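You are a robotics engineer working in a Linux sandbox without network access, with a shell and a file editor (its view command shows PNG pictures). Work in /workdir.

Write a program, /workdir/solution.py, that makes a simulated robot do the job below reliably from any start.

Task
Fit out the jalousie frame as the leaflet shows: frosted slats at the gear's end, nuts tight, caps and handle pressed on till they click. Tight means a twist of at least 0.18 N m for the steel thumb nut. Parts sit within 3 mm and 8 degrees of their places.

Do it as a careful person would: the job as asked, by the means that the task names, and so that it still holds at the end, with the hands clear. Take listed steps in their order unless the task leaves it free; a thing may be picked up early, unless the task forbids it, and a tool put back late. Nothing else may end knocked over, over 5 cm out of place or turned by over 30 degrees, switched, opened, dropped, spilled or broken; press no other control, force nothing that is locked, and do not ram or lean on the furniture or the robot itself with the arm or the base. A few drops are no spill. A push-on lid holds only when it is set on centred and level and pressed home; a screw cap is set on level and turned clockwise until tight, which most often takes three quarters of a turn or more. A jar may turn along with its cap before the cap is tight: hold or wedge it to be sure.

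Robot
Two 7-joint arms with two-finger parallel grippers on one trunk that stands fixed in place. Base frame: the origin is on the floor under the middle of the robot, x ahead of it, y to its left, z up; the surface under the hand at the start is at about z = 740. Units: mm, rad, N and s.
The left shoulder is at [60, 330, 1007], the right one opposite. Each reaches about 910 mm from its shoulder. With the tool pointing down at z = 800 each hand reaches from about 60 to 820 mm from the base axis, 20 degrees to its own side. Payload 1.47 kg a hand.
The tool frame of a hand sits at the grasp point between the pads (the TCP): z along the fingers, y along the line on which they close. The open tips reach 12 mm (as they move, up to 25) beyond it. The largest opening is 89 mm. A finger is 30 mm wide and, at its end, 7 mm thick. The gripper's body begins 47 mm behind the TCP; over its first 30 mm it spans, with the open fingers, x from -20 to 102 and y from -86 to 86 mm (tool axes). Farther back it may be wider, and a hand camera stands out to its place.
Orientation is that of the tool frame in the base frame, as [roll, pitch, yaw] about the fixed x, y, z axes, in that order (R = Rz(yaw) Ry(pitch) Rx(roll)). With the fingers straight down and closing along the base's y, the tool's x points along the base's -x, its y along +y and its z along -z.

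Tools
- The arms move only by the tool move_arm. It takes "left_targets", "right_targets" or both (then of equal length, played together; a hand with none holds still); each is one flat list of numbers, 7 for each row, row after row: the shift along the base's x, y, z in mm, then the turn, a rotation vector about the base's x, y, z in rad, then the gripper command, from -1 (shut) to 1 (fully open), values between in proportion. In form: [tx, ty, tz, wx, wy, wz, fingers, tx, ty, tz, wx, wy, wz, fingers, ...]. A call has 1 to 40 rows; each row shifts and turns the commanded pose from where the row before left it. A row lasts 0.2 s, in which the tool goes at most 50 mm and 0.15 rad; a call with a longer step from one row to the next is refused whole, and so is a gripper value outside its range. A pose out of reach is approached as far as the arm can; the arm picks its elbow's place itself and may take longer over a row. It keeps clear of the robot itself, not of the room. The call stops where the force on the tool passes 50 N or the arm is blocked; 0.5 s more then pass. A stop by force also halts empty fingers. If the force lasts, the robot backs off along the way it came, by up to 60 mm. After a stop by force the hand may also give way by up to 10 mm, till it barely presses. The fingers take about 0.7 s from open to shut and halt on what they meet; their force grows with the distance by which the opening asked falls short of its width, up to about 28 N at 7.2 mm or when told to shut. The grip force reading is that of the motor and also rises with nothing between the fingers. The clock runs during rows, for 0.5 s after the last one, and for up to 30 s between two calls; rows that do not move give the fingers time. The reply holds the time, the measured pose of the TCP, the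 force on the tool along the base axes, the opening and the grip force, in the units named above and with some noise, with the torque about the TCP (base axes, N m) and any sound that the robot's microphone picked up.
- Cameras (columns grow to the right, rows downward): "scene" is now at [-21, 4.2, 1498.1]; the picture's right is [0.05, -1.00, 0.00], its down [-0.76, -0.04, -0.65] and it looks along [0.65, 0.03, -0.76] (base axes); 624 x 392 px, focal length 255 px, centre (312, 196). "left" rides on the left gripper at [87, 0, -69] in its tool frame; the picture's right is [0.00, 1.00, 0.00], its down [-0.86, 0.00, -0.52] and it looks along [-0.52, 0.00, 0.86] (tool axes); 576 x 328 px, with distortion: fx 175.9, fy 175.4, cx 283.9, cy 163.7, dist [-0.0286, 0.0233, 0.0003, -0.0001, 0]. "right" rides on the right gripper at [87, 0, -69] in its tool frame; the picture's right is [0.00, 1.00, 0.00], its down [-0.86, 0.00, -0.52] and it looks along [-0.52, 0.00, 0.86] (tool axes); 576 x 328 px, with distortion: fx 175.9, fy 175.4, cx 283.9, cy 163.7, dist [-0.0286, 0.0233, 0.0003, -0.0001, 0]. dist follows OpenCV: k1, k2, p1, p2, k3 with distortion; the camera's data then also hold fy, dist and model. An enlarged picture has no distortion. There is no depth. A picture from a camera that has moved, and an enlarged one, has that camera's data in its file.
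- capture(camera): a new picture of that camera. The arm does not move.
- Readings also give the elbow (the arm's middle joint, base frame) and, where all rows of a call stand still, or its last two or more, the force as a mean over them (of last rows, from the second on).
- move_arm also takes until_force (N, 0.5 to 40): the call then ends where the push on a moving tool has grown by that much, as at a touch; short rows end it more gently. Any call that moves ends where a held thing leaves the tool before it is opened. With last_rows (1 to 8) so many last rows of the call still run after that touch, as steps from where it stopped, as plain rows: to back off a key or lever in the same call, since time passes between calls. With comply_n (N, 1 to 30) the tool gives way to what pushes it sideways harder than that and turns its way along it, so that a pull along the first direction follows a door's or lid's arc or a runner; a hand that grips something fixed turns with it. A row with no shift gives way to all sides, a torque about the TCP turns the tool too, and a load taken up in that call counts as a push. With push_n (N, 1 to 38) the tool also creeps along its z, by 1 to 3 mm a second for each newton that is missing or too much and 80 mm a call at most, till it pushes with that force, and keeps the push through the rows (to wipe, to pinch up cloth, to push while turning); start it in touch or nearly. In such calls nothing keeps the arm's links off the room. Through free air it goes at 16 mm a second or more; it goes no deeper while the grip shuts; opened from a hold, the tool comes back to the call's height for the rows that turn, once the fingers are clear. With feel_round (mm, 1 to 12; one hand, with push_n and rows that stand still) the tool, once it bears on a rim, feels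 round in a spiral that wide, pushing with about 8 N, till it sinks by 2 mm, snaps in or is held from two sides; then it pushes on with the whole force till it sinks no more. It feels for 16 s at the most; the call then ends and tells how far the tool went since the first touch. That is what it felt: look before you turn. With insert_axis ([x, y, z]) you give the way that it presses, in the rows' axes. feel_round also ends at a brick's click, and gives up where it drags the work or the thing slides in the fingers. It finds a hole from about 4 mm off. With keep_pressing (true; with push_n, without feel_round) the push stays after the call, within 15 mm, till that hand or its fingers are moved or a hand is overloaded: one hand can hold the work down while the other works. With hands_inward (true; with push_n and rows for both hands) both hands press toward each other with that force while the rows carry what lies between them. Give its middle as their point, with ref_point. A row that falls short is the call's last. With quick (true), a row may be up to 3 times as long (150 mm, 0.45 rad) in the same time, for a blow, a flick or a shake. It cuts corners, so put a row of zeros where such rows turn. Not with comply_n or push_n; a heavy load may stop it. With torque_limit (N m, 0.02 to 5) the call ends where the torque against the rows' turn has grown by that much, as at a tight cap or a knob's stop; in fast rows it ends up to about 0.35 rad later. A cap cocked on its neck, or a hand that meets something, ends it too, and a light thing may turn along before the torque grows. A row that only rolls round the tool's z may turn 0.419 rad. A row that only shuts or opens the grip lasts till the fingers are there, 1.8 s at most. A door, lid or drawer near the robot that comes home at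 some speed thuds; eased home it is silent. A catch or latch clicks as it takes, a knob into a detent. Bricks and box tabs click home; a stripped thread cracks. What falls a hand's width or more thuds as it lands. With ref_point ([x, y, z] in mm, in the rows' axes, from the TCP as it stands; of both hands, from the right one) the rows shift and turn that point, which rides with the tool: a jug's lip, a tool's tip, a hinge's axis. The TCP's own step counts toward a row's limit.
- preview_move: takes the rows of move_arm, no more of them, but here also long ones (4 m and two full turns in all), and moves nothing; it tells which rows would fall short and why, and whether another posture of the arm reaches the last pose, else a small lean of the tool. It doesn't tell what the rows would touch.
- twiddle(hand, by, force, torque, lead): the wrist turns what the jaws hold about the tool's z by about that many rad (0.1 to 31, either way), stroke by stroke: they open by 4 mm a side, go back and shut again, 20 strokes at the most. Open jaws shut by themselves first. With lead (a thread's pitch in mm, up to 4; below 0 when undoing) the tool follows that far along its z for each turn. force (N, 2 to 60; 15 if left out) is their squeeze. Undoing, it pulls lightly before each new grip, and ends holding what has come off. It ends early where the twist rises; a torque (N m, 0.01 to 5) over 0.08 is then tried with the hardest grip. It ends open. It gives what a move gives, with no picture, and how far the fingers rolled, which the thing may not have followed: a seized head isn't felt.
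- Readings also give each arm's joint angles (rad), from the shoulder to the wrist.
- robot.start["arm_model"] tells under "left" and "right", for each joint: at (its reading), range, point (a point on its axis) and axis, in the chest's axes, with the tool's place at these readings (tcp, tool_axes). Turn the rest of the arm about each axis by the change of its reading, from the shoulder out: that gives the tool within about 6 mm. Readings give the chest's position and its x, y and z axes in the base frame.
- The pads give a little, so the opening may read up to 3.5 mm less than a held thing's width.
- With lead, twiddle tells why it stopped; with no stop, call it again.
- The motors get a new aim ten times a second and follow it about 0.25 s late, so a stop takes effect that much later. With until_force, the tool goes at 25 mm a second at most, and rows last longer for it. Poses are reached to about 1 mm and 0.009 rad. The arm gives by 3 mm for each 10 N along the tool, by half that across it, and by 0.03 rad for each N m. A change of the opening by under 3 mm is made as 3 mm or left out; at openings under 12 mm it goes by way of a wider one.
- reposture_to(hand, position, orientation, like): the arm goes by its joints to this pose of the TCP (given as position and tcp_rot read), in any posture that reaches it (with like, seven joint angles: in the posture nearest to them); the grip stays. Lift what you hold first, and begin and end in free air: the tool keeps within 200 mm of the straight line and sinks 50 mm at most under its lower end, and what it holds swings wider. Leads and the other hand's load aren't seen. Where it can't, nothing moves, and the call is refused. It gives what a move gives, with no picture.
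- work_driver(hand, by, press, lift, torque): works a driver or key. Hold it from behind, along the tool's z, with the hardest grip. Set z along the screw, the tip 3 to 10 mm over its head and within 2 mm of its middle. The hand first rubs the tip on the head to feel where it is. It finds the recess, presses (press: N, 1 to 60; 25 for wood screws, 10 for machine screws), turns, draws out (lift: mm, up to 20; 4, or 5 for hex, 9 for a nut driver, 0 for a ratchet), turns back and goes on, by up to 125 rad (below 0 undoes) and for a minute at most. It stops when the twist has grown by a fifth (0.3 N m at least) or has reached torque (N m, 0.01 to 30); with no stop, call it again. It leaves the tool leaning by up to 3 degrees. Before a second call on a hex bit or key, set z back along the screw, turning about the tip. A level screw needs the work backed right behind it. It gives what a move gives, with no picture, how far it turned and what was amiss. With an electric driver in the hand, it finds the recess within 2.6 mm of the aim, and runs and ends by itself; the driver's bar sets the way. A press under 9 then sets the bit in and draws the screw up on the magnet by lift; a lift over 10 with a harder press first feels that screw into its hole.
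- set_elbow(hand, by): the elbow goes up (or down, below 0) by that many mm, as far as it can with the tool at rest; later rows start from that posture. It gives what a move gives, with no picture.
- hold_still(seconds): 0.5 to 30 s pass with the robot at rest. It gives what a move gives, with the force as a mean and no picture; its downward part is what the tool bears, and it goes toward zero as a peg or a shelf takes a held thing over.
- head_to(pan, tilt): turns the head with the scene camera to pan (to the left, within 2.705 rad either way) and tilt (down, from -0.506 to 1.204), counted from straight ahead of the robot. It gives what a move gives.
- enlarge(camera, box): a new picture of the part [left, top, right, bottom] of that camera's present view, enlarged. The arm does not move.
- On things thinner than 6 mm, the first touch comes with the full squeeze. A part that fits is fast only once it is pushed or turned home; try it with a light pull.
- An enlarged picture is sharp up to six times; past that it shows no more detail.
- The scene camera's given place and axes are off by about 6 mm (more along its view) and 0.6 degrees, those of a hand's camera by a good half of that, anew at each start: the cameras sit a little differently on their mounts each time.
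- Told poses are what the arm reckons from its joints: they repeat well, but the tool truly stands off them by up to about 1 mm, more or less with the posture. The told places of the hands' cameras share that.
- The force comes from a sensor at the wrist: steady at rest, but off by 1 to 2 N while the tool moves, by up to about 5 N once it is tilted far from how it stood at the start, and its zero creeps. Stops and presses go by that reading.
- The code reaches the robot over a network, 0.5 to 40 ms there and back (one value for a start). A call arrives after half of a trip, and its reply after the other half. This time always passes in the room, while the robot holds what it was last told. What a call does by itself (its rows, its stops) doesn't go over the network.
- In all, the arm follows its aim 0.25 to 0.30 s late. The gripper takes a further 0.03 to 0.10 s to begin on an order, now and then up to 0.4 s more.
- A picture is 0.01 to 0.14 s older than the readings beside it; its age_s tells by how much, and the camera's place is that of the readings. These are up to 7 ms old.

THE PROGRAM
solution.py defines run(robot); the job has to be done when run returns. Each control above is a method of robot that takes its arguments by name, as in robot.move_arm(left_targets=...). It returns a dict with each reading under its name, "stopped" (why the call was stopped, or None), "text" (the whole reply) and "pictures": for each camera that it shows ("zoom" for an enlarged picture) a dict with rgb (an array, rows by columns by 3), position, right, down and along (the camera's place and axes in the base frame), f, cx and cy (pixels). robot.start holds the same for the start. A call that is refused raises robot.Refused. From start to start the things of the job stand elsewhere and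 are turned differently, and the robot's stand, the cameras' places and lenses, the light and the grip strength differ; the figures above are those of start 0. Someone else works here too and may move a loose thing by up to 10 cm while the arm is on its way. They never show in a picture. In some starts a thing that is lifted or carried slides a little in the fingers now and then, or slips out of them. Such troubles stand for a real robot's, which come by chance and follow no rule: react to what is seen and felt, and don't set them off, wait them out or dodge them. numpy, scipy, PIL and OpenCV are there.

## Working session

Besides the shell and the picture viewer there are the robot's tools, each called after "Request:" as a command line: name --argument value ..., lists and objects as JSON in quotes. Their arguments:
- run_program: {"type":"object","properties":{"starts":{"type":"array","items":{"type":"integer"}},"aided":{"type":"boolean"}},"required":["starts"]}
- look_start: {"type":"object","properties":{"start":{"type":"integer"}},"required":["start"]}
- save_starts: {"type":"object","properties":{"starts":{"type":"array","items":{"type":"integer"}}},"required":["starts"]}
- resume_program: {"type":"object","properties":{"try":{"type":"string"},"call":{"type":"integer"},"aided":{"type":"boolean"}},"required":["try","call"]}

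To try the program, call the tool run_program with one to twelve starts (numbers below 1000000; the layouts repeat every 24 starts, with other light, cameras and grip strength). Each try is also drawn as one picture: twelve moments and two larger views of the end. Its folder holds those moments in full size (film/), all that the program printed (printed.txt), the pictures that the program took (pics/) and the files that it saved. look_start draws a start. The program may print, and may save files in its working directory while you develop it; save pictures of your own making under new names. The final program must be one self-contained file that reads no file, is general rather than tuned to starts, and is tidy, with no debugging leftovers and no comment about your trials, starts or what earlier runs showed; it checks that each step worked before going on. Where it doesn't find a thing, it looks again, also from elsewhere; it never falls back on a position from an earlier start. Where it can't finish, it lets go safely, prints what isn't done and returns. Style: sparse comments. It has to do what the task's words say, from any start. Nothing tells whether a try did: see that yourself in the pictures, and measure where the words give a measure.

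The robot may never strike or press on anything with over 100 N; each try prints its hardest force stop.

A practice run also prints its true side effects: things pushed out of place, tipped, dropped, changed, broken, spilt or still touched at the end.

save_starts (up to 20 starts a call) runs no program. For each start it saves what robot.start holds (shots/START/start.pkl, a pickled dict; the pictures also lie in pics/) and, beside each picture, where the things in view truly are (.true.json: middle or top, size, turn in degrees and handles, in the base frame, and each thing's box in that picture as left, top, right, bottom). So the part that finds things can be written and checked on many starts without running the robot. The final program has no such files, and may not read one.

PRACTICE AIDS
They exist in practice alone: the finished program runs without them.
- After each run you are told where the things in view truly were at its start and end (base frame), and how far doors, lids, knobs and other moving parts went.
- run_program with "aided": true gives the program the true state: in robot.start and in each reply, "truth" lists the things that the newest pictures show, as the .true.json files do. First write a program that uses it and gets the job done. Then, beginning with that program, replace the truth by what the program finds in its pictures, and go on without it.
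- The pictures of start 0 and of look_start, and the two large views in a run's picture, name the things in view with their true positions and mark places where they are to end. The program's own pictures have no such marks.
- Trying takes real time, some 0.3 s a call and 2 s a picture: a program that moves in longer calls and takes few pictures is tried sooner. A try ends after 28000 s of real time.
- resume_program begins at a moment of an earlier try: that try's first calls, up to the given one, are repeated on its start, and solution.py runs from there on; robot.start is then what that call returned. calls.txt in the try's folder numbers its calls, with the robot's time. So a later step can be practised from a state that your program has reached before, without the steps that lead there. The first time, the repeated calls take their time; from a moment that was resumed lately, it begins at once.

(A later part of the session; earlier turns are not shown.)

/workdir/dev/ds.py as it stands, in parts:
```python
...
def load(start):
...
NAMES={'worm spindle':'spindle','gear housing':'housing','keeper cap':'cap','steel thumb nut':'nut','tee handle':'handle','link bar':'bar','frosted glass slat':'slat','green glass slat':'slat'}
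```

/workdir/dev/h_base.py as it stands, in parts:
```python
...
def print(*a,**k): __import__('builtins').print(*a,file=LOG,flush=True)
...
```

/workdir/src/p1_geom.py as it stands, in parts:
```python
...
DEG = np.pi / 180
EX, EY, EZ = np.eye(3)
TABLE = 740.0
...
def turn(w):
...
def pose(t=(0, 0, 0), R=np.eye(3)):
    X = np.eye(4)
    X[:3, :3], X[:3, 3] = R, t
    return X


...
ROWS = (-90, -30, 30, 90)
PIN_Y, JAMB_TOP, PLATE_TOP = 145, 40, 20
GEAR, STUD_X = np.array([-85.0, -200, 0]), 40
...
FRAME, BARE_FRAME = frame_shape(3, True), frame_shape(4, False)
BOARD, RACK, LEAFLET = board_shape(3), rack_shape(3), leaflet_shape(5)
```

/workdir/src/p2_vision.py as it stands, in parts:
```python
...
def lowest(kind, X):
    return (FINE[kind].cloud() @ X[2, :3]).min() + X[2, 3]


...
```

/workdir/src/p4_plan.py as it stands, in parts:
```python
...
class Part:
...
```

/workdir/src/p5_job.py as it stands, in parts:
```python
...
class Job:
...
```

```bash
cd /workdir && for s in 1 4 5; do echo "#### $s"; cat runs/016_start$s/log.txt | cut -c1-220 | sed -n '1,400p' | grep -v ' hover \| grip \| down 0' | tail -n 75; done
```

```text
#### 1
[ 456.6] held 0.74 [-0.33 -0.24 -0.39] -0.4 15.1
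[ 461.5] set down [ 0.43 -0.1   0.56]
[ 474.2] examine cap 0.88 [420.35 -59.8  749.55] 0.6842502880304439
[ 474.2] plan cap right stage cost 0.3 lean 0 picklean 0 w 15 open 33 [ 0.    0.   20.08] [420. -60. 749.] [0. 0. 1.]
[ 498.1] held 0.7 [-0.27 -0.32 -0.38] -0.8 15.1
[ 502.4] set down [ 0.46 -0.06  0.28]
[ 515.4] examine cap 0.86 [420.93 -59.51 749.6 ] 0.7739095797796882
[ 515.4] plan cap right stage cost 0.3 lean 0 picklean 0 w 15 open 33 [ 0.    0.   20.08] [420. -60. 749.] [0. 0. 1.]
[ 539.0] held 0.71 [-0.27 -0.12  0.14] -0.7 14.8
[ 543.1] set down [0.17 0.13 0.37]
[ 555.9] examine cap 0.88 [420.58 -59.67 749.51] 0.7027525928983345
[ 555.9] plan cap right stage cost 0.3 lean 0 picklean 0 w 15 open 33 [ 0.    0.   20.08] [420. -60. 749.] [0. 0. 1.]
[ 579.1] held 0.72 [-0.1  -0.38 -0.13] -0.6 14.8
[ 583.1] set down [ 0.03 -0.02  0.3 ]
[ 586.9] ===== cap -90 145 cpu 76
[ 599.1] examine cap 0.89 [420.63 -60.81 748.98] 0.21341384957215628
[ 599.1] plan cap left final cost 1.0 lean 5 picklean 5 w 15 open 33 [ 7.09  0.   21.74] [615.45 168.45 797.83] [0. 0. 1.]
[ 626.9] held 0.69 [ 0.24 -0.19  0.05] 0.1 15.7
[ 634.1] press 15 [ 0.55 -0.34  1.9 ] [ 0.  -0.7 -0.7] 0
[ 637.7] press 27 [ 0.45 -0.54 -0.2 ] [-10.4   2.7  21.8] 0
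    < move_arm {'until_force': 38} | t: 641.7 / heard: snap
[ 641.7] press 38 [ 0.65 -1.64 -5.4 ] [-22.5   5.2  41.6] 0
    < move_arm {} | t: 644.0 / heard: pop
[ 648.0] check 0.78 [0.29 0.05 1.68] [-0.02  0.31 -0.  ]
[ 648.0] ===== cap 90 145 cpu 85
[ 661.1] examine cap 0.77 [ 657.07 -370.18  757.79] 0.7906970442026343
[ 661.1] plan cap right stage cost 0.8 lean 0 picklean 0 w 15 open 33 [ 0.    0.   22.08] [420.  60. 749.] [0. 0. 1.]
[ 686.8] held 0.74 [ 0.16  0.02 -0.27] -0.4 15.7
[ 691.0] set down [ 0.31  0.47 -0.49]
[ 707.2] examine cap 0.89 [421.09  59.34 749.04] 0.30859773126437345
[ 707.2] plan cap left stage cost 0.3 lean 0 picklean 0 w 15 open 33 [ 0.    0.   20.08] [420.  60. 749.] [0. 0. 1.]
[ 730.5] held 0.75 [-0.78 -0.6  -0.43] -0.1 14.8
[ 734.7] set down [ 0.36  0.27 -0.41]
[ 747.5] examine cap 0.89 [420.    60.21 749.05] 0.3146889207524486
[ 747.5] plan cap left stage cost 0.3 lean 0 picklean 0 w 15 open 33 [ 0.    0.   20.08] [420.  60. 749.] [0. 0. 1.]
[ 771.8] held 0.73 [-0.46 -0.83 -1.06] -0.2 14.8
[ 776.4] set down [-0.17 -0.4  -0.72]
[ 788.9] examine cap 0.89 [419.83  59.66 748.75] 0.35823966349820463
[ 788.9] plan cap left stage cost 0.3 lean 0 picklean 0 w 15 open 33 [ 0.   -0.   20.08] [420.  60. 749.] [0. 0. 1.]
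[ 812.8] held 0.74 [-0.86 -0.97 -0.75] -0.2 14.8
[ 817.5] set down [ 0.22 -0.44 -1.  ]
[ 821.2] ===== spindle -85.0 -200.0 cpu 120
[ 834.0] examine spindle 0.74 [ 574.5  -489.64  769.35] 0.08477396073718009
[ 834.0] plan spindle right final cost 0.3 lean 0 picklean 0 w 18 open 36 [ 0.  -0.  17.1] [ 619.85 -175.08  776.13] [0. 0. 1.]
[ 856.0] held 0.67 [ 0.23  0.2  -0.31] -0.6 18.0
[ 865.9] check 0.74 [ 0.08 -0.12  0.22] [ 0.12 -0.17  0.  ]
[ 865.9] ===== housing -85.0 -200.0 cpu 123
[ 875.4] examine housing 0.61 [ 458.04 -485.6   753.43] 0.24199440481172438
[ 875.4] plan housing right final cost 0.3 lean 0 picklean 0 w 34 open 52 [ 0.   -0.   22.52] [ 619.85 -175.08  773.63] [0. 0. 1.]
[ 896.4] held 0.62 [ 1.02  0.45 -0.17] -0.3 34.5
[ 908.6] check 0.63 [ 0.35 -0.19 -1.07] [ 0.02  0.08 -0.15]
[ 908.6] ===== nut -45.0 -200.0 cpu 126
[ 915.8] examine nut 0.57 [ 692.73 -516.05  752.55] 76.42998009009146
[ 915.8] plan nut right stage cost 4.7 lean 71 picklean 5 w 25 open 43 [-10.43   0.    24.49] [420. -60. 756.] [0. 0. 1.]
[ 940.0] held 0.77 [-0.64  0.95  0.06] 0.5 26.1
[ 944.0] set down [-0.33  0.53  0.8 ]
[ 959.7] examine nut 0.75 [419.97 -59.62 757.1 ] 0.3097150413948995
[ 959.7] plan nut right final cost 0.3 lean 0 picklean 0 w 25 open 43 [ 0.    0.   31.99] [ 659.85 -175.11  781.43] [0. 0. 1.]
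[ 981.2] held 0.72 [-0.43  0.18 -0.3 ] 0.2 26.1
[1037.0] twiddle 14.992 [ 659.8 -175.4  819.5] None
[1096.8] twiddle 29.984 [ 659.5 -175.   817.2] None
    < twiddle {'hand': 'right', 'by': 15, 'force': 15, 'torque': 0.3, 'lead': 1.0} | t: 1142.5 / fingers rolled: 8.186 / strokes: 5 / stopped: the twist at the wrist rose to the torque asked for
[1142.5] twiddle 38.17 [ 659.3 -175.5  815.9] the twist at the wrist rose to the torque asked for
[1147.3] check 0.68 [0.04 0.02 0.19] [-0.09  0.13 -0.  ]
[1147.3] ===== nut -125.0 -200.0 cpu 132
[1154.9] examine nut 0.74 [ 699.84 -369.92  764.88] 0.5706626678380329
[1154.9] plan nut right final cost 0.3 lean 0 picklean 0 w 25 open 43 [ 0.   -0.   31.99] [ 579.85 -175.05  781.43] [0. 0. 1.]
[1173.9] held 0.73 [0.09 0.16 0.46] 0.0 26.1
[1231.0] twiddle 14.992 [ 579.9 -175.4  816.8] None
[1289.5] twiddle 29.984 [ 579.8 -174.8  815.3] None
    < twiddle {'hand': 'right', 'by': 15, 'force': 15, 'torque': 0.3, 'lead': 1.0} | t: 1334.8 / fingers rolled: 7.714 / strokes: 5 / stopped: the twist at the wrist rose to the torque asked for
[1334.8] twiddle 37.698 [ 579.6 -175.3  813.6] the twist at the wrist rose to the torque asked for
[1339.6] check 0.76 [ 0.01 -0.05 -0.02] [0.22 0.15 0.  ]
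[1339.6] ===== handle -85.0 -200.0 cpu 134
[1346.7] examine handle 0.66 [ 799.57 -391.42  758.13] 111.07007553335274
#### 4
[ 648.0] examine cap 0.89 [381.1   61.54 748.67] 0.20118101019976808
[ 648.0] plan cap left final cost 1.0 lean 5 picklean 5 w 15 open 33 [ 6.91 -0.   21.74] [745.26 120.75 798.08] [-0.  0.  1.]
[ 673.2] held 0.73 [0.65 0.7  0.33] -0.3 14.7
    < move_arm {'until_force': 15} | t: 681.3 / heard: snap / stops so far: 1, the hardest at 52 N / stopped in row 11 (left hand): the force on the tool changed by as much as was asked; the commanded pose now lies on th
[ 681.3] press 15 [0.12 0.54 0.32] [0.9 0.9 0.1] 0
[ 684.7] press 27 [0.22 0.54 0.12] [-10.7   4.8  17.4] 0
[ 688.6] press 38 [ 1.12 -1.26 -3.28] [-19.5   7.3  33.4] 0
[ 694.1] check 0.83 [0.21 0.08 0.1 ] [ 0.04  0.2  -0.  ]
[ 694.1] ===== spindle -85.0 -200.0 cpu 66
[ 708.2] examine spindle 0.57 [ 612.79 -284.19  750.87] 80.96598320774781
[ 708.2] plan spindle right stage cost 5.5 lean 61 picklean 20 w 18 open 36 [-8.75  0.   18.8 ] [380.   -60.   751.14] [-0.75 -0.64  0.16]
[ 732.4] held 0.6 [0.33 0.33 1.4 ] 0.7 17.3
[ 736.4] set down [ 0.   -0.4   1.34]
[ 748.5] examine spindle 0.56 [379.27 -61.19 748.61] 90.75331939112709
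[ 748.5] plan spindle right stage cost 6.6 lean 81 picklean 10 w 18 open 36 [-8.97 -0.   20.11] [380.   -60.   748.98] [-0.76 -0.64 -0.01]
[ 765.9] held 0.61 [-0.39 -0.48  0.08] -1.6 17.6
[ 769.9] set down [ 0.2   0.4  -0.52]
[ 782.1] examine spindle 0.56 [379.84 -59.56 748.76] 90.5900364132412
[ 782.1] plan spindle right stage cost 6.6 lean 81 picklean 10 w 18 open 36 [-8.97  0.   20.11] [380.   -60.   748.96] [-0.76 -0.64 -0.01]
[ 799.5] held 0.61 [-0.11 -0.19 -0.7 ] -1.5 17.3
[ 803.8] set down [ 0.19  0.32 -0.58]
[ 816.0] examine spindle 0.56 [380.22 -59.96 748.63] 90.5582666328956
[ 816.0] plan spindle right stage cost 6.6 lean 81 picklean 10 w 18 open 36 [-8.97 -0.   20.11] [380.   -60.   748.96] [-0.76 -0.64 -0.01]
[ 833.4] held 0.61 [-0.35  0.11 -0.58] -1.7 17.3
[ 837.5] set down [-0.12  0.49 -0.88]
[ 841.1] ===== housing -85.0 -200.0 cpu 80
[ 853.9] examine housing 0.54 [ 912.01 -404.29  753.52] 0.30325386356197553
[ 853.9] plan housing right stage cost 3.9 lean 40 picklean 40 w 34 open 52 [-3.86  0.   24.11] [ 380.  -180.   753.5] [0. 0. 1.]
[ 877.6] held 0.57 [-0.06  0.44  0.03] 0.2 33.9
[ 881.5] set down [-0.26 -0.2   0.07]
[ 895.7] examine housing 0.39 [ 379.76 -180.17  753.32] 0.2093679673595271
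[ 895.7] TROUBLE the housing is not where it was
[ 895.7] ===== nut -45.0 -200.0 cpu 84
[ 905.4] examine nut 0.66 [ 640.88 -514.65  751.75] 76.30255409172668
[ 905.4] plan nut right stage cost 7.3 lean 76 picklean 0 w 25 open 43 [10.69 -0.   23.59] [380.    60.   751.07] [-0.62 -0.75  0.24]
[ 936.6] held 0.64 [-0.05 -0.25 -0.76] -0.1 25.9
[ 940.7] set down [-0.01 -0.37 -0.07]
[ 953.1] examine nut 0.67 [383.77  57.64 751.27] 77.24010128563368
[ 953.1] plan nut right stage cost 2.8 lean 37 picklean 40 w 25 open 43 [-0.34  0.   27.08] [380.  60. 756.] [0. 0. 1.]
[ 977.6] held 0.67 [-0.64 -0.22  0.13] -0.5 24.0
[ 981.6] set down [-0.55 -0.4   0.64]
[ 993.5] examine nut 0.78 [379.29  59.06 756.66] 0.25168539164129233
[ 993.5] plan nut right final cost 0.3 lean 0 picklean 0 w 25 open 43 [ 0.    0.   31.99] [ 609.49 -225.2   781.2 ] [-0.  0.  1.]
[1011.7] held 0.74 [-0.36 -0.29 -0.47] 0.0 24.0
[1066.4] twiddle 14.992 [ 609.6 -225.8  817.4] None
[1127.4] twiddle 29.984 [ 610.3 -224.6  815.3] None
    < twiddle {'hand': 'right', 'by': 15, 'force': 15, 'torque': 0.3, 'lead': 1.0} | t: 1164.3 / stops so far: 1, the hardest at 52 N / fingers rolled: 7.086 / strokes: 5 / stopped: the twist at the wrist rose to the tor
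[1164.3] twiddle 37.07 [ 610.4 -225.2  815.1] the twist at the wrist rose to the torque asked for
[1168.9] check 0.63 [ 0.04  0.07 -0.16] [-0.2   0.18  0.  ]
[1168.9] ===== nut -125.0 -200.0 cpu 102
[1179.2] examine nut 0.66 [ 649.47 -420.34  764.61] 0.5838048221840144
[1179.2] plan nut right final cost 0.3 lean 0 picklean 0 w 25 open 43 [ 0.   -0.   31.99] [ 529.49 -225.04  781.2 ] [-0.  0.  1.]
[1197.4] held 0.73 [ 0.06 -0.03  0.33] 0.1 25.3
[1252.9] twiddle 14.992 [ 529.8 -225.7  816.5] None
[1312.8] twiddle 29.984 [ 530.2 -224.7  815. ] None
    < twiddle {'hand': 'right', 'by': 15, 'force': 15, 'torque': 0.3, 'lead': 1.0} | t: 1349.7 / stops so far: 1, the hardest at 52 N / fingers rolled: 7.261 / strokes: 5 / stopped: the twist at the wrist rose to the tor
[1349.7] twiddle 37.245000000000005 [ 530.7 -225.4  814.2] the twist at the wrist rose to the torque asked for
[1354.4] check 0.66 [ 0.06 -0.06 -0.06] [-0.1   0.09 -0.  ]
[1354.4] ===== handle -85.0 -200.0 cpu 104
[1362.9] examine handle 0.54 [ 676.19 -568.67  749.08] 114.23607927253265
[1362.9] plan handle right stage cost 12.6 lean 114 picklean 1 w 48 open 66 [ 8.21 -0.   16.82] [380.    60.   749.79] [-0.58 -0.7  -0.41]
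[1382.3] held 0.61 [0.24 0.35 1.08] -1.1 48.0
[1386.3] set down [ 0.3  -0.12  0.75]
[1398.5] examine handle 0.65 [379.64  59.61 749.68] 111.67975291366591
[1398.5] plan handle right stage cost 11.0 lean 107 picklean 5 w 48 open 66 [ 8.62  0.   17.93] [380.    60.   749.67] [-0.59 -0.72 -0.37]
[1415.7] held 0.65 [0.3  0.55 0.66] 1.0 48.0
[1419.7] set down [-0.23  0.08  0.72]
[1431.8] examine handle 0.64 [379.62  60.22 749.36] 111.90227263201535
[1431.8] plan handle right stage cost 11.4 lean 107 picklean 5 w 48 open 66 [ 1.61  0.   17.56] [380.    60.   749.68] [-0.59 -0.72 -0.37]
[1448.6] held 0.63 [0.33 0.64 0.09] 0.4 48.0
[1452.9] set down [ 0.34  0.31 -0.24]
[1465.2] examine handle 0.65 [380.15  60.13 749.47] 111.28991196487651
[1465.2] plan handle right stage cost 10.9 lean 106 picklean 5 w 48 open 66 [ 8.64  0.   17.99] [380.    60.   749.65] [-0.59 -0.72 -0.36]
[1482.1] held 0.62 [0.38 0.45 0.5 ] 1.8 48.0
[1486.3] set down [-0.18 -0.01  0.51]
#### 5
[ 581.1] held 0.78 [0.62 0.07 0.32] -0.2 15.7
    < move_arm {'until_force': 15} | t: 588.8 / heard: snap / stopped in row 11 (left hand): the force on the tool changed by as much as was asked; the commanded pose now lies on the row's line, as far along as the tool 
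[ 588.8] press 15 [-0.45  0.24  0.03] [ 0.4 -0.1 -1. ] 0
[ 592.1] press 27 [-0.35  0.24 -0.27] [-11.5   2.3  22.3] 0
    < move_arm {'until_force': 38} | t: 596.0 / stops so far: 1, the hardest at 52 N / stopped in row 17 (left hand): the force on the tool passed its limit at 52 N (the readings are from after the stop); the commanded p
[ 596.0] press 38 [-0.35 -0.26 -3.47] [-3.5  0.3  3.4] 0
[ 601.2] check 0.78 [-0.26 -0.02  0.36] [ 0.06 -0.25 -0.  ]
[ 601.2] ===== cap 90 145 cpu 54
[ 613.3] examine cap 0.8 [ 608.35 -364.05  758.01] 0.44115534125958106
[ 613.3] plan cap right stage cost 0.8 lean 0 picklean 0 w 15 open 33 [ 0.    0.   22.08] [380.  60. 749.] [0. 0. 1.]
[ 638.5] held 0.77 [-0.01 -0.17  0.09] -0.3 14.8
[ 642.8] set down [ 0.39  0.33 -0.31]
[ 658.8] examine cap 0.63 [381.98  59.43 748.53] 0.4371734713263111
[ 658.8] plan cap left final cost 0.3 lean 0 picklean 0 w 15 open 33 [ 0.    0.   20.08] [747.12 219.78 797.94] [-0.  0.  1.]
[ 685.1] held 0.74 [ 0.66  0.55 -0.  ] 0.1 14.8
[ 693.0] press 15 [0.09 0.21 0.82] [ 0.5 -0.5  1.3] 0
[ 696.4] press 27 [0.09 0.21 0.52] [-11.    1.5  19.6] 0
    < move_arm {'until_force': 38} | t: 700.5 / heard: snap / stops so far: 1, the hardest at 52 N
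[ 700.5] press 38 [-0.11 -0.09 -3.38] [-23.3   3.5  38.2] 0
[ 706.1] check 0.73 [-0.1  -0.01  0.4 ] [ 0.08 -0.12 -0.  ]
[ 706.1] ===== spindle -85.0 -200.0 cpu 69
[ 719.7] examine spindle 0.44 [ 870.76 -400.11  751.03] 92.32687274051952
[ 719.7] ===== housing -85.0 -200.0 cpu 70
[ 727.5] examine housing 0.67 [ 722.38 -144.47  753.48] 0.10632546225429576
[ 727.5] plan housing right final cost 0.3 lean 0 picklean 0 w 34 open 52 [ 0.    0.   22.52] [ 570.46 -124.84  773.61] [-0. -0.  1.]
[ 744.8] held 0.71 [0.12 0.14 0.17] -0.1 34.4
[ 756.9] check 0.67 [ 0.31 -0.11 -0.47] [ 0.05 -0.1  -0.47]
[ 756.9] ===== nut -45.0 -200.0 cpu 73
[ 766.1] examine nut 0.72 [ 661.53 -368.58  759.59] 77.21951273358546
[ 766.1] plan nut right stage cost 11.1 lean 90 picklean 0 w 32 open 50 [ 0.    0.   19.65] [380.   -60.   751.18] [-0.75 -0.63  0.22]
[ 804.6] held 0.66 [ 0.5   0.66 -0.7 ] 3.7 33.1
[ 808.5] set down [0.05 0.29 1.17]
[ 821.9] examine nut 0.72 [379.06 -60.37 750.98] 77.29434654359126
[ 821.9] plan nut right stage cost 3.8 lean 47 picklean 30 w 25 open 43 [ 1.08  0.   26.45] [380. -60. 756.] [0. 0. 1.]
[ 844.1] held 0.68 [-0.52  0.42  0.3 ] -1.0 23.9
[ 848.2] set down [-0.46  0.43  0.01]
[ 861.4] examine nut 0.8 [380.56 -60.23 756.03] 0.282971395222528
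[ 861.4] plan nut right final cost 0.3 lean 0 picklean 0 w 25 open 43 [-0.   -0.   31.99] [ 610.46 -124.85  781.42] [-0. -0.  1.]
[ 880.6] held 0.77 [ 0.28  0.1  -0.27] 0.3 25.6
[ 936.4] twiddle 14.992 [ 610.1 -125.   815.6] None
[ 995.1] twiddle 29.984 [ 610.3 -124.7  813.4] None
[1055.6] twiddle 43.79 [ 608.8 -124.5  813.1] None
    < twiddle {'hand': 'right', 'by': 15, 'force': 15, 'torque': 0.3, 'lead': 1.0} | t: 1096.0 / stops so far: 1, the hardest at 52 N / fingers rolled: 2.827 / strokes: 5 / stopped: the twist at the wrist rose to the tor
[1096.0] twiddle 46.617 [ 609.5 -125.4  812.5] the twist at the wrist rose to the torque asked for
[1100.8] check 0.75 [-0.02  0.   -0.32] [-0.05 -0.18  0.  ]
[1100.8] ===== nut -125.0 -200.0 cpu 99
[1108.3] examine nut 0.63 [ 670.58 -456.6   751.86] 76.14049814922252
[1108.3] plan nut right stage cost 3.0 lean 46 picklean 30 w 25 open 43 [ 7.93  0.   28.61] [380. -60. 756.] [0. 0. 1.]
[1130.0] held 0.73 [-0.2  -0.57  0.2 ] -0.0 25.9
[1134.5] set down [ 0.14 -0.26 -0.1 ]
[1147.8] examine nut 0.79 [380.41 -59.78 755.75] 0.4174856775881578
[1147.8] plan nut right final cost 0.3 lean 0 picklean 0 w 25 open 43 [ 0.    0.   31.99] [ 530.46 -124.84  781.41] [-0. -0.  1.]
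[1167.5] held 0.77 [-0.21 -0.03  0.13] 0.2 25.9
[1223.5] twiddle 14.992 [ 530.  -125.2  817.1] None
[1282.3] twiddle 29.984 [ 530.2 -125.5  815.6] None
    < twiddle {'hand': 'right', 'by': 15, 'force': 15, 'torque': 0.3, 'lead': 1.0} | t: 1328.1 / stops so far: 1, the hardest at 52 N / fingers rolled: 8.203 / strokes: 5 / stopped: the twist at the wrist rose to the tor
[1328.1] twiddle 38.187 [ 530.4 -125.1  814.7] the twist at the wrist rose to the torque asked for
[1332.9] check 0.74 [-0.08 -0.09 -0.02] [ 0.06 -0.42  0.  ]
[1332.9] ===== handle -85.0 -200.0 cpu 105
[1340.6] examine handle 0.75 [ 777.17 -394.63  756.23] 91.68450227210825
[1340.6] plan handle right stage cost 11.7 lean 97 picklean 6 w 48 open 66 [-8.94  0.   19.47] [380.   -60.   748.06] [-0.34 -0.94 -0.03]
[1363.4] held 0.66 [ 0.01 -0.52  1.6 ] -0.3 48.4
[1367.3] set down [ 0.04 -0.44  1.04]
[1381.8] examine handle 0.6 [380.29 -60.13 748.38] 92.77338757220882
[1381.8] plan handle right stage cost 10.3 lean 90 picklean 3 w 32 open 50 [-0.    0.   20.65] [380.   -60.   748.11] [-0.76 -0.64 -0.05]
[1400.4] held 0.78 [ 0.11  0.11 -0.15] -0.1 32.0
[1404.5] set down [-0.12 -0.02 -0.03]
[1418.0] examine handle 0.68 [380.15 -59.79 747.2 ] 93.63097184523829
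[1418.0] plan handle right stage cost 9.8 lean 94 picklean 5 w 48 open 66 [ 8.98 -0.   19.94] [380.   -60.   748.25] [-0.76 -0.64 -0.06]
[1434.2] held 0.69 [0.55 0.52 0.72] 0.1 48.4
[1438.4] set down [ 0.3   0.14 -0.33]
[1450.8] examine handle 0.71 [380.48 -59.59 747.37] 94.1152949983297
[1450.8] plan handle right stage cost 9.3 lean 94 picklean 5 w 48 open 66 [ 8.98  0.   19.87] [380.   -60.   748.31] [-0.76 -0.64 -0.07]
[1467.7] held 0.68 [0.86 0.34 0.78] -0.1 48.4
[1472.0] set down [ 0.01 -0.06  0.14]
```

View /workdir/start0/pics/000_scene.png

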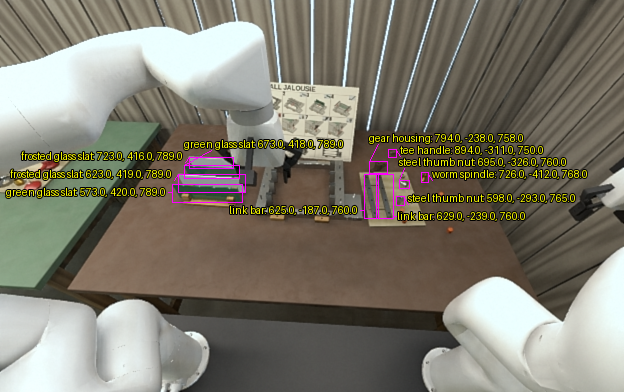

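```bash
cd /workdir && head -n 90 runs/016_start1/log.txt | cut -c1-220 | grep -v ' hover \| grip \| down 0'; cat dev/ds.py dev/cal.py dev/t_close.py; tail -n 8 runs/016_start1/log.txt; ls runs/016_start1 runs/010_start0
```

```text
[  63.4] frames [705.35  23.39 739.83] [704.99  24.86 740.13] [-1.6  -2.74 -7.63  0.   -0.01  0.  ] [-1.21  1.87 -3.12 -0.   -0.   -0.  ] [ 0.14 -2.9  10.    0.01  0.    0.  ] [902.88  17.27 740.15]
[  63.4] ===== slat -90 0 cpu 4
[  74.5] examine slat 0.87 [585.33 322.11 789.5 ] 0.8785402955490936
[  74.5] plan slat left final cost 0.6 lean 5 picklean 5 w 5 open 23 [ 2.27 -0.   36.62] [615.35  23.45 791.13] [0. 0. 1.]
[  96.2] held 0.89 [ 0.36  0.   -0.23] -0.9 4.9
[ 110.7] check 0.89 [0.07 0.01 0.08] [0.02 0.64 0.05]
[ 110.7] ===== slat -30 0 cpu 5
[ 119.8] examine slat 0.87 [685.15 326.82 789.52] 0.7636941596396082
[ 119.8] plan slat left final cost 0.6 lean 0 picklean 0 w 5 open 23 [ 0.    0.   36.71] [675.35  23.41 791.13] [0. 0. 1.]
[ 138.7] held 0.87 [ 0.21  0.   -0.17] -0.8 4.9
[ 152.2] check 0.91 [0.03 0.   0.08] [0.02 0.28 0.07]
[ 152.2] ===== slat 30 0 cpu 7
[ 160.8] examine slat 0.68 [535.05 319.65 789.37] 0.5112852607300515
[ 160.8] plan slat left final cost 1.4 lean 25 picklean 25 w 5 open 23 [10.99  0.   34.28] [735.35  23.37 791.13] [0. 0. 1.]
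[ 190.8] held 0.72 [ 0.26 -0.    0.17] -1.0 4.9
[ 201.7] down 1 [0.31 0.26 0.  ] [0.28 1.09 0.68] [ 0.2  4.9 -0.2] 4.9
[ 206.5] check 0.57 [ 0.16 -0.08  2.  ] [-0.11 -0.06 -0.18]
[ 206.5] ===== slat 90 0 cpu 13
[ 216.6] examine slat 0.72 [635.49 324.56 789.38] 1.0763329548489655
[ 216.6] plan slat left final cost 3.3 lean 30 picklean 30 w 5 open 23 [-64.94   0.    78.23] [792.48  23.33 833.35] [-0.1   0.    0.99]
[ 251.4] held 0.59 [-1.15 -2.07  4.37] -6.6 4.9
[ 258.5] down 1 [0.1  0.15 0.  ] [-1.32  0.74  6.45] [1.  2.6 1.2] 5.2
    < move_arm {'push_n': 8, 'feel_round': 3, 'insert_axis': [0.10452295626654508, -8.049417371541776e-05, -0.994522470904499]} | t: 264.6 / left hand out of reach, approached as far as the arm can: row 2 (row 2: the arm
[ 264.6] down 2 [0.1  0.15 0.  ] [  0.55   1.08 -10.29] [ 5.9  0.9 -0.1] 4.9
[ 270.2] check 0.6 [-0.06 -0.28 -0.66] [ 0.06  0.11 -0.02]
[ 270.2] ===== bar 0 -145 cpu 22
[ 279.6] examine bar 0.46 [ 746.5  -253.83  744.36] 4.801914909009721
[ 279.6] ===== bar 0 145 cpu 24
[ 286.1] examine bar 0.8 [ 734.83 -319.    760.73] 2.16911744190449
[ 286.1] plan bar right stage cost 0.3 lean 0 picklean 0 w 18 open 36 [ 0.   0.  22.1] [380.   60.  744.5] [0. 0. 1.]
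[ 304.7] held 0.73 [ 0.11 -0.06  0.39] 0.3 18.0
[ 308.8] set down [0.2  0.33 0.83]
[ 325.1] examine bar 0.86 [381.03  58.76 744.16] 6.852979709672866
[ 325.1] plan bar left final cost 2.4 lean 0 picklean 0 w 18 open 36 [ 0.   0.  22.1] [705.45 168.39 784.33] [0. 0. 1.]
[ 346.8] held 0.64 [ 0.01 -1.29 -0.84] -0.2 18.0
[ 357.1] check 0.54 [ 0.01  0.1  -0.32] [-0.1   0.03 -0.16]
[ 357.1] ===== cap -90 -145 cpu 28
[ 368.8] examine cap 0.78 [ 541.4  -430.68  749.6 ] 0.6470826832541182
[ 368.8] plan cap right final cost 0.3 lean 0 picklean 0 w 15 open 33 [ 0.    0.   20.08] [ 614.89 -120.08  798.13] [0. 0. 1.]
[ 396.6] held 0.68 [-0.02 -0.52 -0.42] -0.6 14.8
[ 404.1] press 15 [ 0.14 -0.2   1.53] [-0.5  0.7  0.5] 0
[ 407.9] press 27 [ 0.24 -0.2   1.33] [-0.5  0.5  0.3] 0
[ 412.1] press 38 [ 0.14  0.3  -0.87] [-15.3  -5.1  27.2] 0
    < move_arm {} | t: 414.3 / heard: snap
[ 417.7] check 0.75 [ 0.01 -0.05  0.41] [-0.04  0.03 -0.  ]
[ 417.7] ===== cap 90 -145 cpu 39
[ 428.4] examine cap 0.83 [ 560.93 -371.79  749.76] 0.5621484125784797
[ 428.4] plan cap right stage cost 0.3 lean 0 picklean 0 w 15 open 33 [ 0.    0.   20.08] [420. -60. 749.] [0. 0. 1.]
[ 456.6] held 0.74 [-0.33 -0.24 -0.39] -0.4 15.1
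[ 461.5] set down [ 0.43 -0.1   0.56]
[ 474.2] examine cap 0.88 [420.35 -59.8  749.55] 0.6842502880304439
[ 474.2] plan cap right stage cost 0.3 lean 0 picklean 0 w 15 open 33 [ 0.    0.   20.08] [420. -60. 749.] [0. 0. 1.]
[ 498.1] held 0.7 [-0.27 -0.32 -0.38] -0.8 15.1
[ 502.4] set down [ 0.46 -0.06  0.28]
[ 515.4] examine cap 0.86 [420.93 -59.51 749.6 ] 0.7739095797796882
[ 515.4] plan cap right stage cost 0.3 lean 0 picklean 0 w 15 open 33 [ 0.    0.   20.08] [420. -60. 749.] [0. 0. 1.]
[ 539.0] held 0.71 [-0.27 -0.12  0.14] -0.7 14.8
[ 543.1] set down [0.17 0.13 0.37]
[ 555.9] examine cap 0.88 [420.58 -59.67 749.51] 0.7027525928983345
[ 555.9] plan cap right stage cost 0.3 lean 0 picklean 0 w 15 open 33 [ 0.    0.   20.08] [420. -60. 749.] [0. 0. 1.]
[ 579.1] held 0.72 [-0.1  -0.38 -0.13] -0.6 14.8
import pickle, glob, sys, time, os
_src=''.join(open('/workdir/src/'+f).read() for f in sorted(os.listdir('/workdir/src')) if f.startswith('p') and f.endswith('.py'))
exec(compile(_src,'src','exec'))
sys.path.insert(0,'/workdir/dev')
from PIL import Image
np.set_printoptions(precision=2,suppress=True,linewidth=170)
def load(start):
    f=sorted(glob.glob(f'/workdir/runs/01[0-2]_start{start}/data.pkl'))[-1]
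    d=pickle.load(open(f,'rb')); lens={c:np.zeros(6) for c in('left','right','scene')}
    for x in d['data']:
        p=dict(x['pic']); p['rgb']=cv2.imdecode(p['rgb'],1)
        x['ph']=Photo(p,lens[x['cam']],[(hand_outline(x['width']),x['X'])] if x['cam']!='scene' else [])
    d['lens']=lens
    d['get']=lambda tag,cam=None:[x['ph'] for x in d['data'] if x['tag']==tag and cam in(None,x['cam'])]
    return d
def overlay(ph,items,scale=1.5,colour=(0,255,0)):
    im=cv2.resize(np.ascontiguousarray(ph.rgb),None,fx=scale,fy=scale,interpolation=cv2.INTER_CUBIC)
    for shape,X in items:
        P,T=shape.outline(into(X,ph.camera[:3,3])); P=out_of(X,P); P=P[ph.shows(P)]
        for u,v in ph.project(P): cv2.circle(im,(int(((u+.5)*scale-.5)*8),int(((v+.5)*scale-.5)*8)),4,colour,-1,cv2.LINE_AA,3)
    return im
def grid(ims,cols,out='/workdir/pics/m.png'):
    h=max(i.shape[0] for i in ims); w=max(i.shape[1] for i in ims); rows=(len(ims)+cols-1)//cols
    M=np.zeros((h*rows,w*cols,3),np.uint8)
    for k,i in enumerate(ims): M[k//cols*h:k//cols*h+i.shape[0],k%cols*w:k%cols*w+i.shape[1]]=i
    Image.fromarray(M).save(out)
NAMES={'worm spindle':'spindle','gear housing':'housing','keeper cap':'cap','steel thumb nut':'nut','tee handle':'handle','link bar':'bar','frosted glass slat':'slat','green glass slat':'slat'}
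from ds import *
def calibrate(d):
    F0=d['F']; Fs={}
    for cam in('left','right'):
        ph=d['get']('calib',cam); lens=d['lens'][cam]
        F=Sheet(ph[:1],F0[:3,3]+[0,0,35],25,2,300).search([(BARE_FRAME,np.eye(4))],[(turn(a*DEG*EZ)@F0[:3,:3],TABLE) for a in np.arange(-2,3,1)])[0][1]
        F=refine(BARE_FRAME,F,ph,[10,10,.3],[1e-4,1e-4,.03],[14,12,9,7,5,4],lens=lens)
        F=pose([round(F[0,3]/50-.1)*50+5,round(F[1,3]/50-.5)*50+25,740])
        F=refine(FRAME,F,ph,.2,[1e-4,1e-4,.001],[4,3,3,2,2,2,2],lens=lens); Fs[cam]=F
    lens=d['lens']['scene']; ph=d['get']('scene')
    refine(BARE_FRAME,F,ph,.1,1e-4,[20,16,12,9,7,5,4,3],lens=lens)
    refine(FRAME,F,ph+d['get']('scene_tile'),.1,1e-4,[3,3,2,2],lens=lens)
    d['F']=F
    return F
def ground(ph,z):
    C=ph.camera; r=C[:3,:3]@np.r_[(ph.size/2-ph.centre)/ph.f,1]; return C[:3,3]+r*(z-C[2,3])/r[2]
from cal import *
def pinpoint(kind,photos,near):
    shape=FINE[kind]; big=kind in('bar','slat')
    found=[]
    for ph in photos:
        sh=Sheet([ph],near,22,1.2 if big else 0.7,125 if big else 65)
        found+=distinct(sh.search([(shape,np.eye(4))],attitudes(kind,TABLE+(16 if big else 4))),4,6,0.3)
    out=[]
    for _,X in found:
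        X=refine(shape,X,photos,[4,4,6],0.2,(5,4,3,2,1.5,1))
        out.append((agreement(shape,X,photos),X))
    sc,X=max(out,key=lambda f:f[0])
    X=refine(shape,X,photos,3,0.15,(1.5,1,1,.7,.7))
    return agreement(shape,X,photos),X
if __name__=='__main__':
  ims=[]
  for s in map(int,sys.argv[2:]):
    d=load(s); F=calibrate(d)
    for tag in dict.fromkeys(x['tag'] for x in d['data'] if x['tag'][0]=='close'):
        k=NAMES[tag[1]]
        if k not in sys.argv[1].split(','): continue
        T=[x for x in d['truth'] if tuple(x['centre'])==tag[2]][0]; t=time.time()
        ph=d['get'](tag); sc,X=pinpoint(k,ph,np.array(tag[2])+[3,-4,0])
        print(s,k,'%.2f'%sc,'hue %.2f'%hue_share(k,X,ph),X[:3,3]-tag[2],'tilt %.1f / %d'%(angle(X[:3,2],EZ)/DEG,T['tilt']),round(time.time()-t,1))
        for p in ph:
            im=overlay(p,[(FINE[k],X)],1.0); u,v=p.project(X[:3,3]).astype(int); u=np.clip(u,150,426); ims.append(im[:,u-150:u+150] if k not in('bar','housing') else im)
  grid(ims[:36],6 if ims[0].shape[1]<400 else 3)
[1231.0] twiddle 14.992 [ 579.9 -175.4  816.8] None
[1289.5] twiddle 29.984 [ 579.8 -174.8  815.3] None
    < twiddle {'hand': 'right', 'by': 15, 'force': 15, 'torque': 0.3, 'lead': 1.0} | t: 1334.8 / fingers rolled: 7.714 / strokes: 5 / stopped: the twist at the wrist rose to the torque asked for
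[1334.8] twiddle 37.698 [ 579.6 -175.3  813.6] the twist at the wrist rose to the torque asked for
[1339.6] check 0.76 [ 0.01 -0.05 -0.02] [0.22 0.15 0.  ]
[1339.6] ===== handle -85.0 -200.0 cpu 134
[1346.7] examine handle 0.66 [ 799.57 -391.42  758.13] 111.07007553335274
[1346.7] TROUBLE there is no way to grip the handle
runs/016_start1:
calls.txt
film
film.png
log.txt
pics
printed.txt
solution.pyls: cannot access 'runs/010_start0': No such file or directory
```

```bash
cd /workdir && ls runs shots; ls runs/01[0-2]_start*/data.pkl; du -sh runs; df -h . | tail -1; python3 - <<'E'
import pickle,glob
for f in sorted(glob.glob('runs/01[0-2]_start*/data.pkl'))[:2]:
    d=pickle.load(open(f,'rb')); print(f,d.keys())
    for t in d['truth']: print({k:v for k,v in t.items() if k in('name','centre','yaw','tilt','size')})
E
```

```text
runs:
002_start1
003_start0
004_start0
005_start0
006_start0
007_start0
008_start0
009_start1
010_start1
011_start0
011_start10
011_start11
011_start2
011_start3
011_start4
011_start5
011_start6
011_start7
011_start8
011_start9
012_start0
013_start0
014_start0
015_start0
016_start0
016_start1
016_start4
016_start5

shots:
0
1
10
11
12
13
14
15
16
17
18
19
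2
3
4
5
6
7
8
9
runs/010_start1/data.pkl
runs/011_start0/data.pkl
runs/011_start10/data.pkl
runs/011_start11/data.pkl
runs/011_start2/data.pkl
runs/011_start3/data.pkl
runs/011_start4/data.pkl
runs/011_start5/data.pkl
runs/011_start6/data.pkl
runs/011_start7/data.pkl
runs/011_start8/data.pkl
runs/011_start9/data.pkl
590M	runs
/dev/vda        252G  2.1G   80G   3% /
runs/010_start1/data.pkl dict_keys(['data', 'truth', 'F'])
{'name': 'frosted glass slat', 'centre': [584.0, 323.0, 789.0], 'size': [240.0, 5.0, 75.0], 'yaw': -87.0, 'tilt': 0}
{'name': 'frosted glass slat', 'centre': [684.0, 328.0, 789.0], 'size': [240.0, 5.0, 75.0], 'yaw': -87.0, 'tilt': 0}
{'name': 'green glass slat', 'centre': [534.0, 321.0, 789.0], 'size': [240.0, 5.0, 75.0], 'yaw': -87.0, 'tilt': 0}
{'name': 'green glass slat', 'centre': [634.0, 326.0, 789.0], 'size': [240.0, 5.0, 75.0], 'yaw': -87.0, 'tilt': 0}
{'name': 'link bar', 'centre': [735.0, -267.0, 760.0], 'size': [18.0, 212.0, 9.0], 'yaw': -90.0, 'tilt': 0}
{'name': 'link bar', 'centre': [735.0, -319.0, 760.0], 'size': [18.0, 212.0, 9.0], 'yaw': -90.0, 'tilt': 0}
{'name': 'worm spindle', 'centre': [575.0, -490.0, 768.0], 'size': [18.0, 18.0, 56.0], 'yaw': 41.0, 'tilt': 0}
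{'name': 'gear housing', 'centre': [458.0, -485.0, 753.0], 'size': [35.0, 102.0, 27.0], 'yaw': -148.0, 'tilt': 0}
{'name': 'keeper cap', 'centre': [657.0, -370.0, 758.0], 'size': [16.0, 16.0, 18.0], 'yaw': -90.0, 'tilt': 0}
{'name': 'keeper cap', 'centre': [561.0, -372.0, 749.0], 'size': [16.0, 16.0, 18.0], 'yaw': 104.0, 'tilt': 0}
{'name': 'keeper cap', 'centre': [754.0, -507.0, 749.0], 'size': [16.0, 16.0, 18.0], 'yaw': 90.0, 'tilt': 0}
{'name': 'keeper cap', 'centre': [541.0, -431.0, 749.0], 'size': [16.0, 16.0, 18.0], 'yaw': -36.0, 'tilt': 0}
{'name': 'steel thumb nut', 'centre': [700.0, -370.0, 765.0], 'size': [26.0, 26.0, 32.0], 'yaw': -90.0, 'tilt': 0}
{'name': 'steel thumb nut', 'centre': [693.0, -517.0, 751.0], 'size': [26.0, 26.0, 32.0], 'yaw': -172.0, 'tilt': 76}
{'name': 'tee handle', 'centre': [799.0, -391.0, 759.0], 'size': [48.0, 17.0, 32.0], 'yaw': -103.0, 'tilt': 112}
{'name': 'slat holder', 'centre': [609.0, 325.0, 761.0], 'size': [200.0, 200.0, 42.0], 'yaw': -87.0, 'tilt': 0}
{'name': 'jalousie leaflet', 'centre': [995.0, 24.0, 873.0], 'size': [420.0, 193.0, 265.0], 'yaw': -85.0, 'tilt': 0}
{'name': 'fittings board', 'centre': [735.0, -345.0, 751.0], 'size': [200.0, 270.0, 22.0], 'yaw': -90.0, 'tilt': 0}
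runs/011_start0/data.pkl dict_keys(['data', 'truth', 'F'])
{'name': 'frosted glass slat', 'centre': [623.0, 419.0, 789.0], 'size': [240.0, 5.0, 75.0], 'yaw': -92.0, 'tilt': 0}
{'name': 'frosted glass slat', 'centre': [723.0, 416.0, 789.0], 'size': [240.0, 5.0, 75.0], 'yaw': -92.0, 'tilt': 0}
{'name': 'green glass slat', 'centre': [573.0, 420.0, 789.0], 'size': [240.0, 5.0, 75.0], 'yaw': -92.0, 'tilt': 0}
{'name': 'green glass slat', 'centre': [673.0, 418.0, 789.0], 'size': [240.0, 5.0, 75.0], 'yaw': -92.0, 'tilt': 0}
{'name': 'link bar', 'centre': [625.0, -187.0, 760.0], 'size': [18.0, 212.0, 9.0], 'yaw': -86.0, 'tilt': 0}
{'name': 'link bar', 'centre': [629.0, -239.0, 760.0], 'size': [18.0, 212.0, 9.0], 'yaw': -86.0, 'tilt': 0}
{'name': 'worm spindle', 'centre': [726.0, -412.0, 768.0], 'size': [18.0, 18.0, 56.0], 'yaw': -57.0, 'tilt': 0}
{'name': 'gear housing', 'centre': [794.0, -238.0, 758.0], 'size': [35.0, 102.0, 27.0], 'yaw': -139.0, 'tilt': 8}
{'name': 'keeper cap', 'centre': [555.0, -296.0, 758.0], 'size': [16.0, 16.0, 18.0], 'yaw': -86.0, 'tilt': 0}
{'name': 'keeper cap', 'centre': [513.0, -299.0, 758.0], 'size': [16.0, 16.0, 18.0], 'yaw': -86.0, 'tilt': 0}
{'name': 'keeper cap', 'centre': [651.0, -465.0, 749.0], 'size': [16.0, 16.0, 18.0], 'yaw': 167.0, 'tilt': 0}
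{'name': 'keeper cap', 'centre': [487.0, -453.0, 749.0], 'size': [16.0, 16.0, 18.0], 'yaw': -136.0, 'tilt': 0}
{'name': 'steel thumb nut', 'centre': [598.0, -293.0, 765.0], 'size': [26.0, 26.0, 32.0], 'yaw': -86.0, 'tilt': 0}
{'name': 'steel thumb nut', 'centre': [695.0, -326.0, 760.0], 'size': [26.0, 26.0, 32.0], 'yaw': -20.0, 'tilt': 77}
{'name': 'tee handle', 'centre': [894.0, -311.0, 750.0], 'size': [48.0, 17.0, 32.0], 'yaw': 169.0, 'tilt': 112}
{'name': 'jalousie leaflet', 'centre': [938.0, 81.0, 873.0], 'size': [420.0, 193.0, 265.0], 'yaw': -94.0, 'tilt': 0}
{'name': 'slat holder', 'centre': [648.0, 418.0, 761.0], 'size': [200.0, 200.0, 42.0], 'yaw': -92.0, 'tilt': 0}
{'name': 'fittings board', 'centre': [631.0, -265.0, 751.0], 'size': [200.0, 270.0, 22.0], 'yaw': -86.0, 'tilt': 0}
```

```bash
cd /workdir && cat dev/h_collect.py; cat dev/t_spot.py; cat build.sh
```

```text
import pickle
def run(robot):
    link=Link(robot); A={s:Arm(link,s) for s in('left','right')}; data=[]; truth={}
    raw=robot.enlarge
    def enl(camera,box):
        r=raw(camera=camera,box=box); p=r['pictures']['zoom']
        for t in r.get('truth',[]): truth[(t['name'],tuple(t['centre']))]=t
        a=A.get(camera); data.append(dict(pic=p,cam=camera,tag=tag,X=a.X if a else None,width=a.width if a else None))
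        return p
    link.enlarge=lambda camera,box: enl(camera,[int(round(x)) for x in box])
    def go(a,X):
        q=a.solve(X)
        if q is None: print('no ik',X[:3,3]); return False
        try: a.jump(X,q)
        except Trouble as e: print(e,X[:3,3]); return False
        return True
    def view(P,dist,yaw,lean):
        R=pointing(yaw*DEG,lean*DEG); return pose(P-R@(LENS_AT+dist*LENS_ALONG),R)
    park={s:pose([300,a.sign*560,1080],pointing(a.sign*0.7)) for s,a in A.items()}
    for s,a in A.items(): go(a,park[s])
    sc=robot.start['pictures']['scene']; C=pose(sc['position'],np.c_[sc['right'],sc['down'],sc['along']])
    def scene(P,zoom):
        q=into(C,np.array(P,float)); half=np.array([624,392])/zoom/2; m=np.clip([312,196]+sc['f']*q[:2]/q[2],half,[624,392]-half)
        return Photo(link.enlarge('scene',np.r_[m-half,m+half]),np.zeros(6))
    tag='scene'; k=255/sc['f']
    ph=scene([720,70,800],2.6*k)
    _,F=Sheet([ph],[670,60,775],160,3,300).search([(BARE_FRAME,np.eye(4))],[(turn(a*DEG*EZ),TABLE) for a in np.arange(-6,7,1.5)])[0]
    tag='scene_rack'; scene([660,420,780],3.5*k)
    tag='scene_tile'
    for x,y in((480,-140),(480,-450),(780,-140),(780,-470)): scene([x,y,750],min(6,5.5*k))
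    c=F[:3,3]+[0,0,35]
    for s,a in A.items():
        tag='calib'
        for P,dist,yaw,lean in ((c+[-20,0,0],290,0,31),(c+[-40,0,0],290,a.sign*150,0),(c+[-40,40*a.sign,0],270,-a.sign*90,10),(c+[-30,0,0],290,a.sign*50,5)):
            if go(a,view(P,dist,yaw,lean)): a.photo(P,1.5)
        T=list(truth.values())
        if s=='left':
            tag='rack'; P=np.mean([t['centre'] for t in T if 'glass' in t['name']],0)
            go(a,view(P-[30,0,0],330,0,31)); a.photo(P,1.8); a.shift([-130,0,0]); a.photo(P,1.8)
        else:
            tag='tile'
            for x in(500,760):
                go(a,view(np.array([x,-290,750.]),400,0,31))
                for dx,y in((-40,-130),(-40,-450),(110,-130),(110,-450)): a.photo(np.array([x+dx,y,750.]),3)
            for i,t in enumerate(list(truth.values())):
                if not any(w in t['name'] for w in('cap','nut','handle','spindle','housing','bar')): continue
                P=np.array(t['centre']); tag=('close',t['name'],tuple(P)); d=P-a.shoulder; yaw=np.arctan2(d[1],d[0]); u=unit(d*[1,1,0]); v=np.cross(EZ,u)
                back=max(0,norm(d[:2])-780)+15; z={'link bar':2.2,'gear housing':4}.get(t['name'],5.5)
                sd=-1 if P[1]>-330 else 1
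                if go(a,view(P-u*back,230,yaw/DEG,31)):
                    a.photo(P,z); a.shift(sd*110*v-30*u); a.photo(P,z)
        go(a,park[s])
    for d in data:
        d['pic']=dict(d['pic']); d['pic']['rgb']=cv2.imencode('.png',d['pic']['rgb'])[1]
    pickle.dump(dict(data=data,truth=list(truth.values()),F=F),open('data.pkl','wb'))
from cal import *
for s in map(int,sys.argv[1:]):
    d=load(s); F=calibrate(d); t=time.time(); print('start',s,d['lens']['scene'],round(agreement(FRAME,F,d['get']('scene')),2))
    found={k:[] for k in KINDS[1:]}
    for ph in d['get']('scene_tile'):
        m=ground(ph,752); sh=Sheet([ph],m,[230,260],1.2,70); sh.floor=TABLE
        big=Sheet([ph],m,[230,260],1.6,130); big.floor=TABLE+16
        for k in found: found[k]+=spot(k,ph,big if k=='bar' else sh)
    for k in found:
        T=[x for x in d['truth'] if NAMES.get(x['name'])==k]; out=[]
        for sc,X in distinct(sorted(found[k],key=lambda f:-f[0]),len(T)+2,15):
            e=[norm(np.array(x['centre'])-X[:3,3]) for x in T]
            out.append('%.2f%s'%(sc,'*%.0f'%min(e) if min(e)<20 else '(%.0f,%.0f)'%tuple(X[:2,3])))
        print('  ',k,len(T),out)
    print('   time',round(time.time()-t,1))
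#!/bin/bash
cd /workdir; cat src/p[1-9]*.py "$@" > solution.py; python3 -m py_compile solution.py && wc -l solution.py
```

```bash
cd /workdir && cat > dev/bench.py <<'E'
from ds import *
import json
class Fake:
    Refused=RuntimeError
    def __init__(s,start): s.start=pickle.load(open(f'/workdir/shots/{start}/start.pkl','rb'))
def truth(start):
    f=glob.glob(f'/workdir/runs/01[0-1]_start{start}/data.pkl')
    c=f'/workdir/dev/truth{start}.json'
    if not os.path.exists(c):
        if f:
            d=pickle.load(open(f[-1],'rb')); T=d['truth']; F=d['F'][:3,3]
        json.dump(dict(T=T,F=[round(F[0]/50-.1)*50+5,round(F[1]/50-.5)*50+25]),open(c,'w'))
    return json.load(open(c))
def setup(start,F=None):
    job=Job(Fake(start)); d=truth(start); T=d['T']
    Fx=pose([*(F or d['F']),TABLE]); job.left.frame=job.right.frame=Fx; job.fixtures['frame']=FRAME,Fx
    for t in T:
        k=NAMES.get(t['name']); c=np.array(t['centre'],float); R=turn((t['yaw']+90)*DEG*EZ)
        if k:
            X=pose(c+[0,0,.5*(k=='slat')],R@turn(t['tilt']*DEG*EX))
            if lowest(k,X)<TABLE: X[2,3]+=TABLE-lowest(k,X)
            job.parts.append(Part(k,X,'frosted' in t['name']))
        if t['name']=='slat holder': job.fixtures['rack']=RACK,pose([*c[:2],TABLE],R)
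        if t['name']=='fittings board': job.fixtures['board']=BOARD,pose([*c[:2],TABLE],R)
        if 'leaflet' in t['name']: job.fixtures['leaflet']=LEAFLET,pose(np.r_[c[:2]-R[:2,0]*75,TABLE],R@turn(.5*EY))
    return job
def steps(job):
    L,R=job.left,job.right
    s=[(L,'slat',x,0) for x in ROWS]+[(R,'bar',0,-PIN_Y),(L,'bar',0,PIN_Y)]+[(a,'cap',x,a.sign*PIN_Y) for a in(R,L) for x in(-90,90)]
    return s+[(R,'spindle',*GEAR[:2]),(R,'housing',*GEAR[:2]),(R,'nut',GEAR[0]+40,GEAR[1]),(R,'nut',GEAR[0]-40,GEAR[1]),(R,'handle',*GEAR[:2])]
if __name__=='__main__':
    for s in range(12):
        d=truth(s); print(s,d['F'],[(t['centre'],t['yaw']) for t in d['T'] if 'leaflet' in t['name']])
E
cd dev && python3 bench.py; cat ../runs/016_start1/log.txt | head -1; python3 - <<'E'
import pickle
d=pickle.load(open('/workdir/shots/0/start.pkl','rb'))
print(d['arm_model']['right']['range'])
E
```

```text
0 [655, 75] [([938.0, 81.0, 873.0], -94.0)]
1 [705, 25] [([995.0, 24.0, 873.0], -85.0)]
2 [655, 75] [([936.0, 60.0, 873.0], -86.0)]
3 [655, -25] [([944.0, -50.0, 873.0], -90.0)]
4 [655, -25] [([959.0, -97.0, 873.0], -91.0)]
5 [655, 75] [([954.0, 79.0, 873.0], -88.0)]
6 [655, 25] [([950.0, 2.0, 873.0], -93.0)]
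7 [655, 75] [([934.0, 35.0, 873.0], -90.0)]
8 [655, 75] [([946.0, 81.0, 873.0], -89.0)]
9 [655, -25] [([929.0, 3.0, 873.0], -85.0)]
10 [655, 25] [([927.0, -10.0, 873.0], -90.0)]
11 [655, 75] [([931.0, 85.0, 873.0], -86.0)]
[  63.4] frames [705.35  23.39 739.83] [704.99  24.86 740.13] [-1.6  -2.74 -7.63  0.   -0.01  0.  ] [-1.21  1.87 -3.12 -0.   -0.   -0.  ] [ 0.14 -2.9  10.    0.01  0.    0.  ] [902.88  17.27 740.15]
[[-3.05433, 3.05433], [-2.02458, 2.05949], [-3.05433, 3.05433], [-0.05236, 3.15905], [-3.05433, 3.05433], [-1.65806, 3.10669], [-3.05433, 3.05433]]
```

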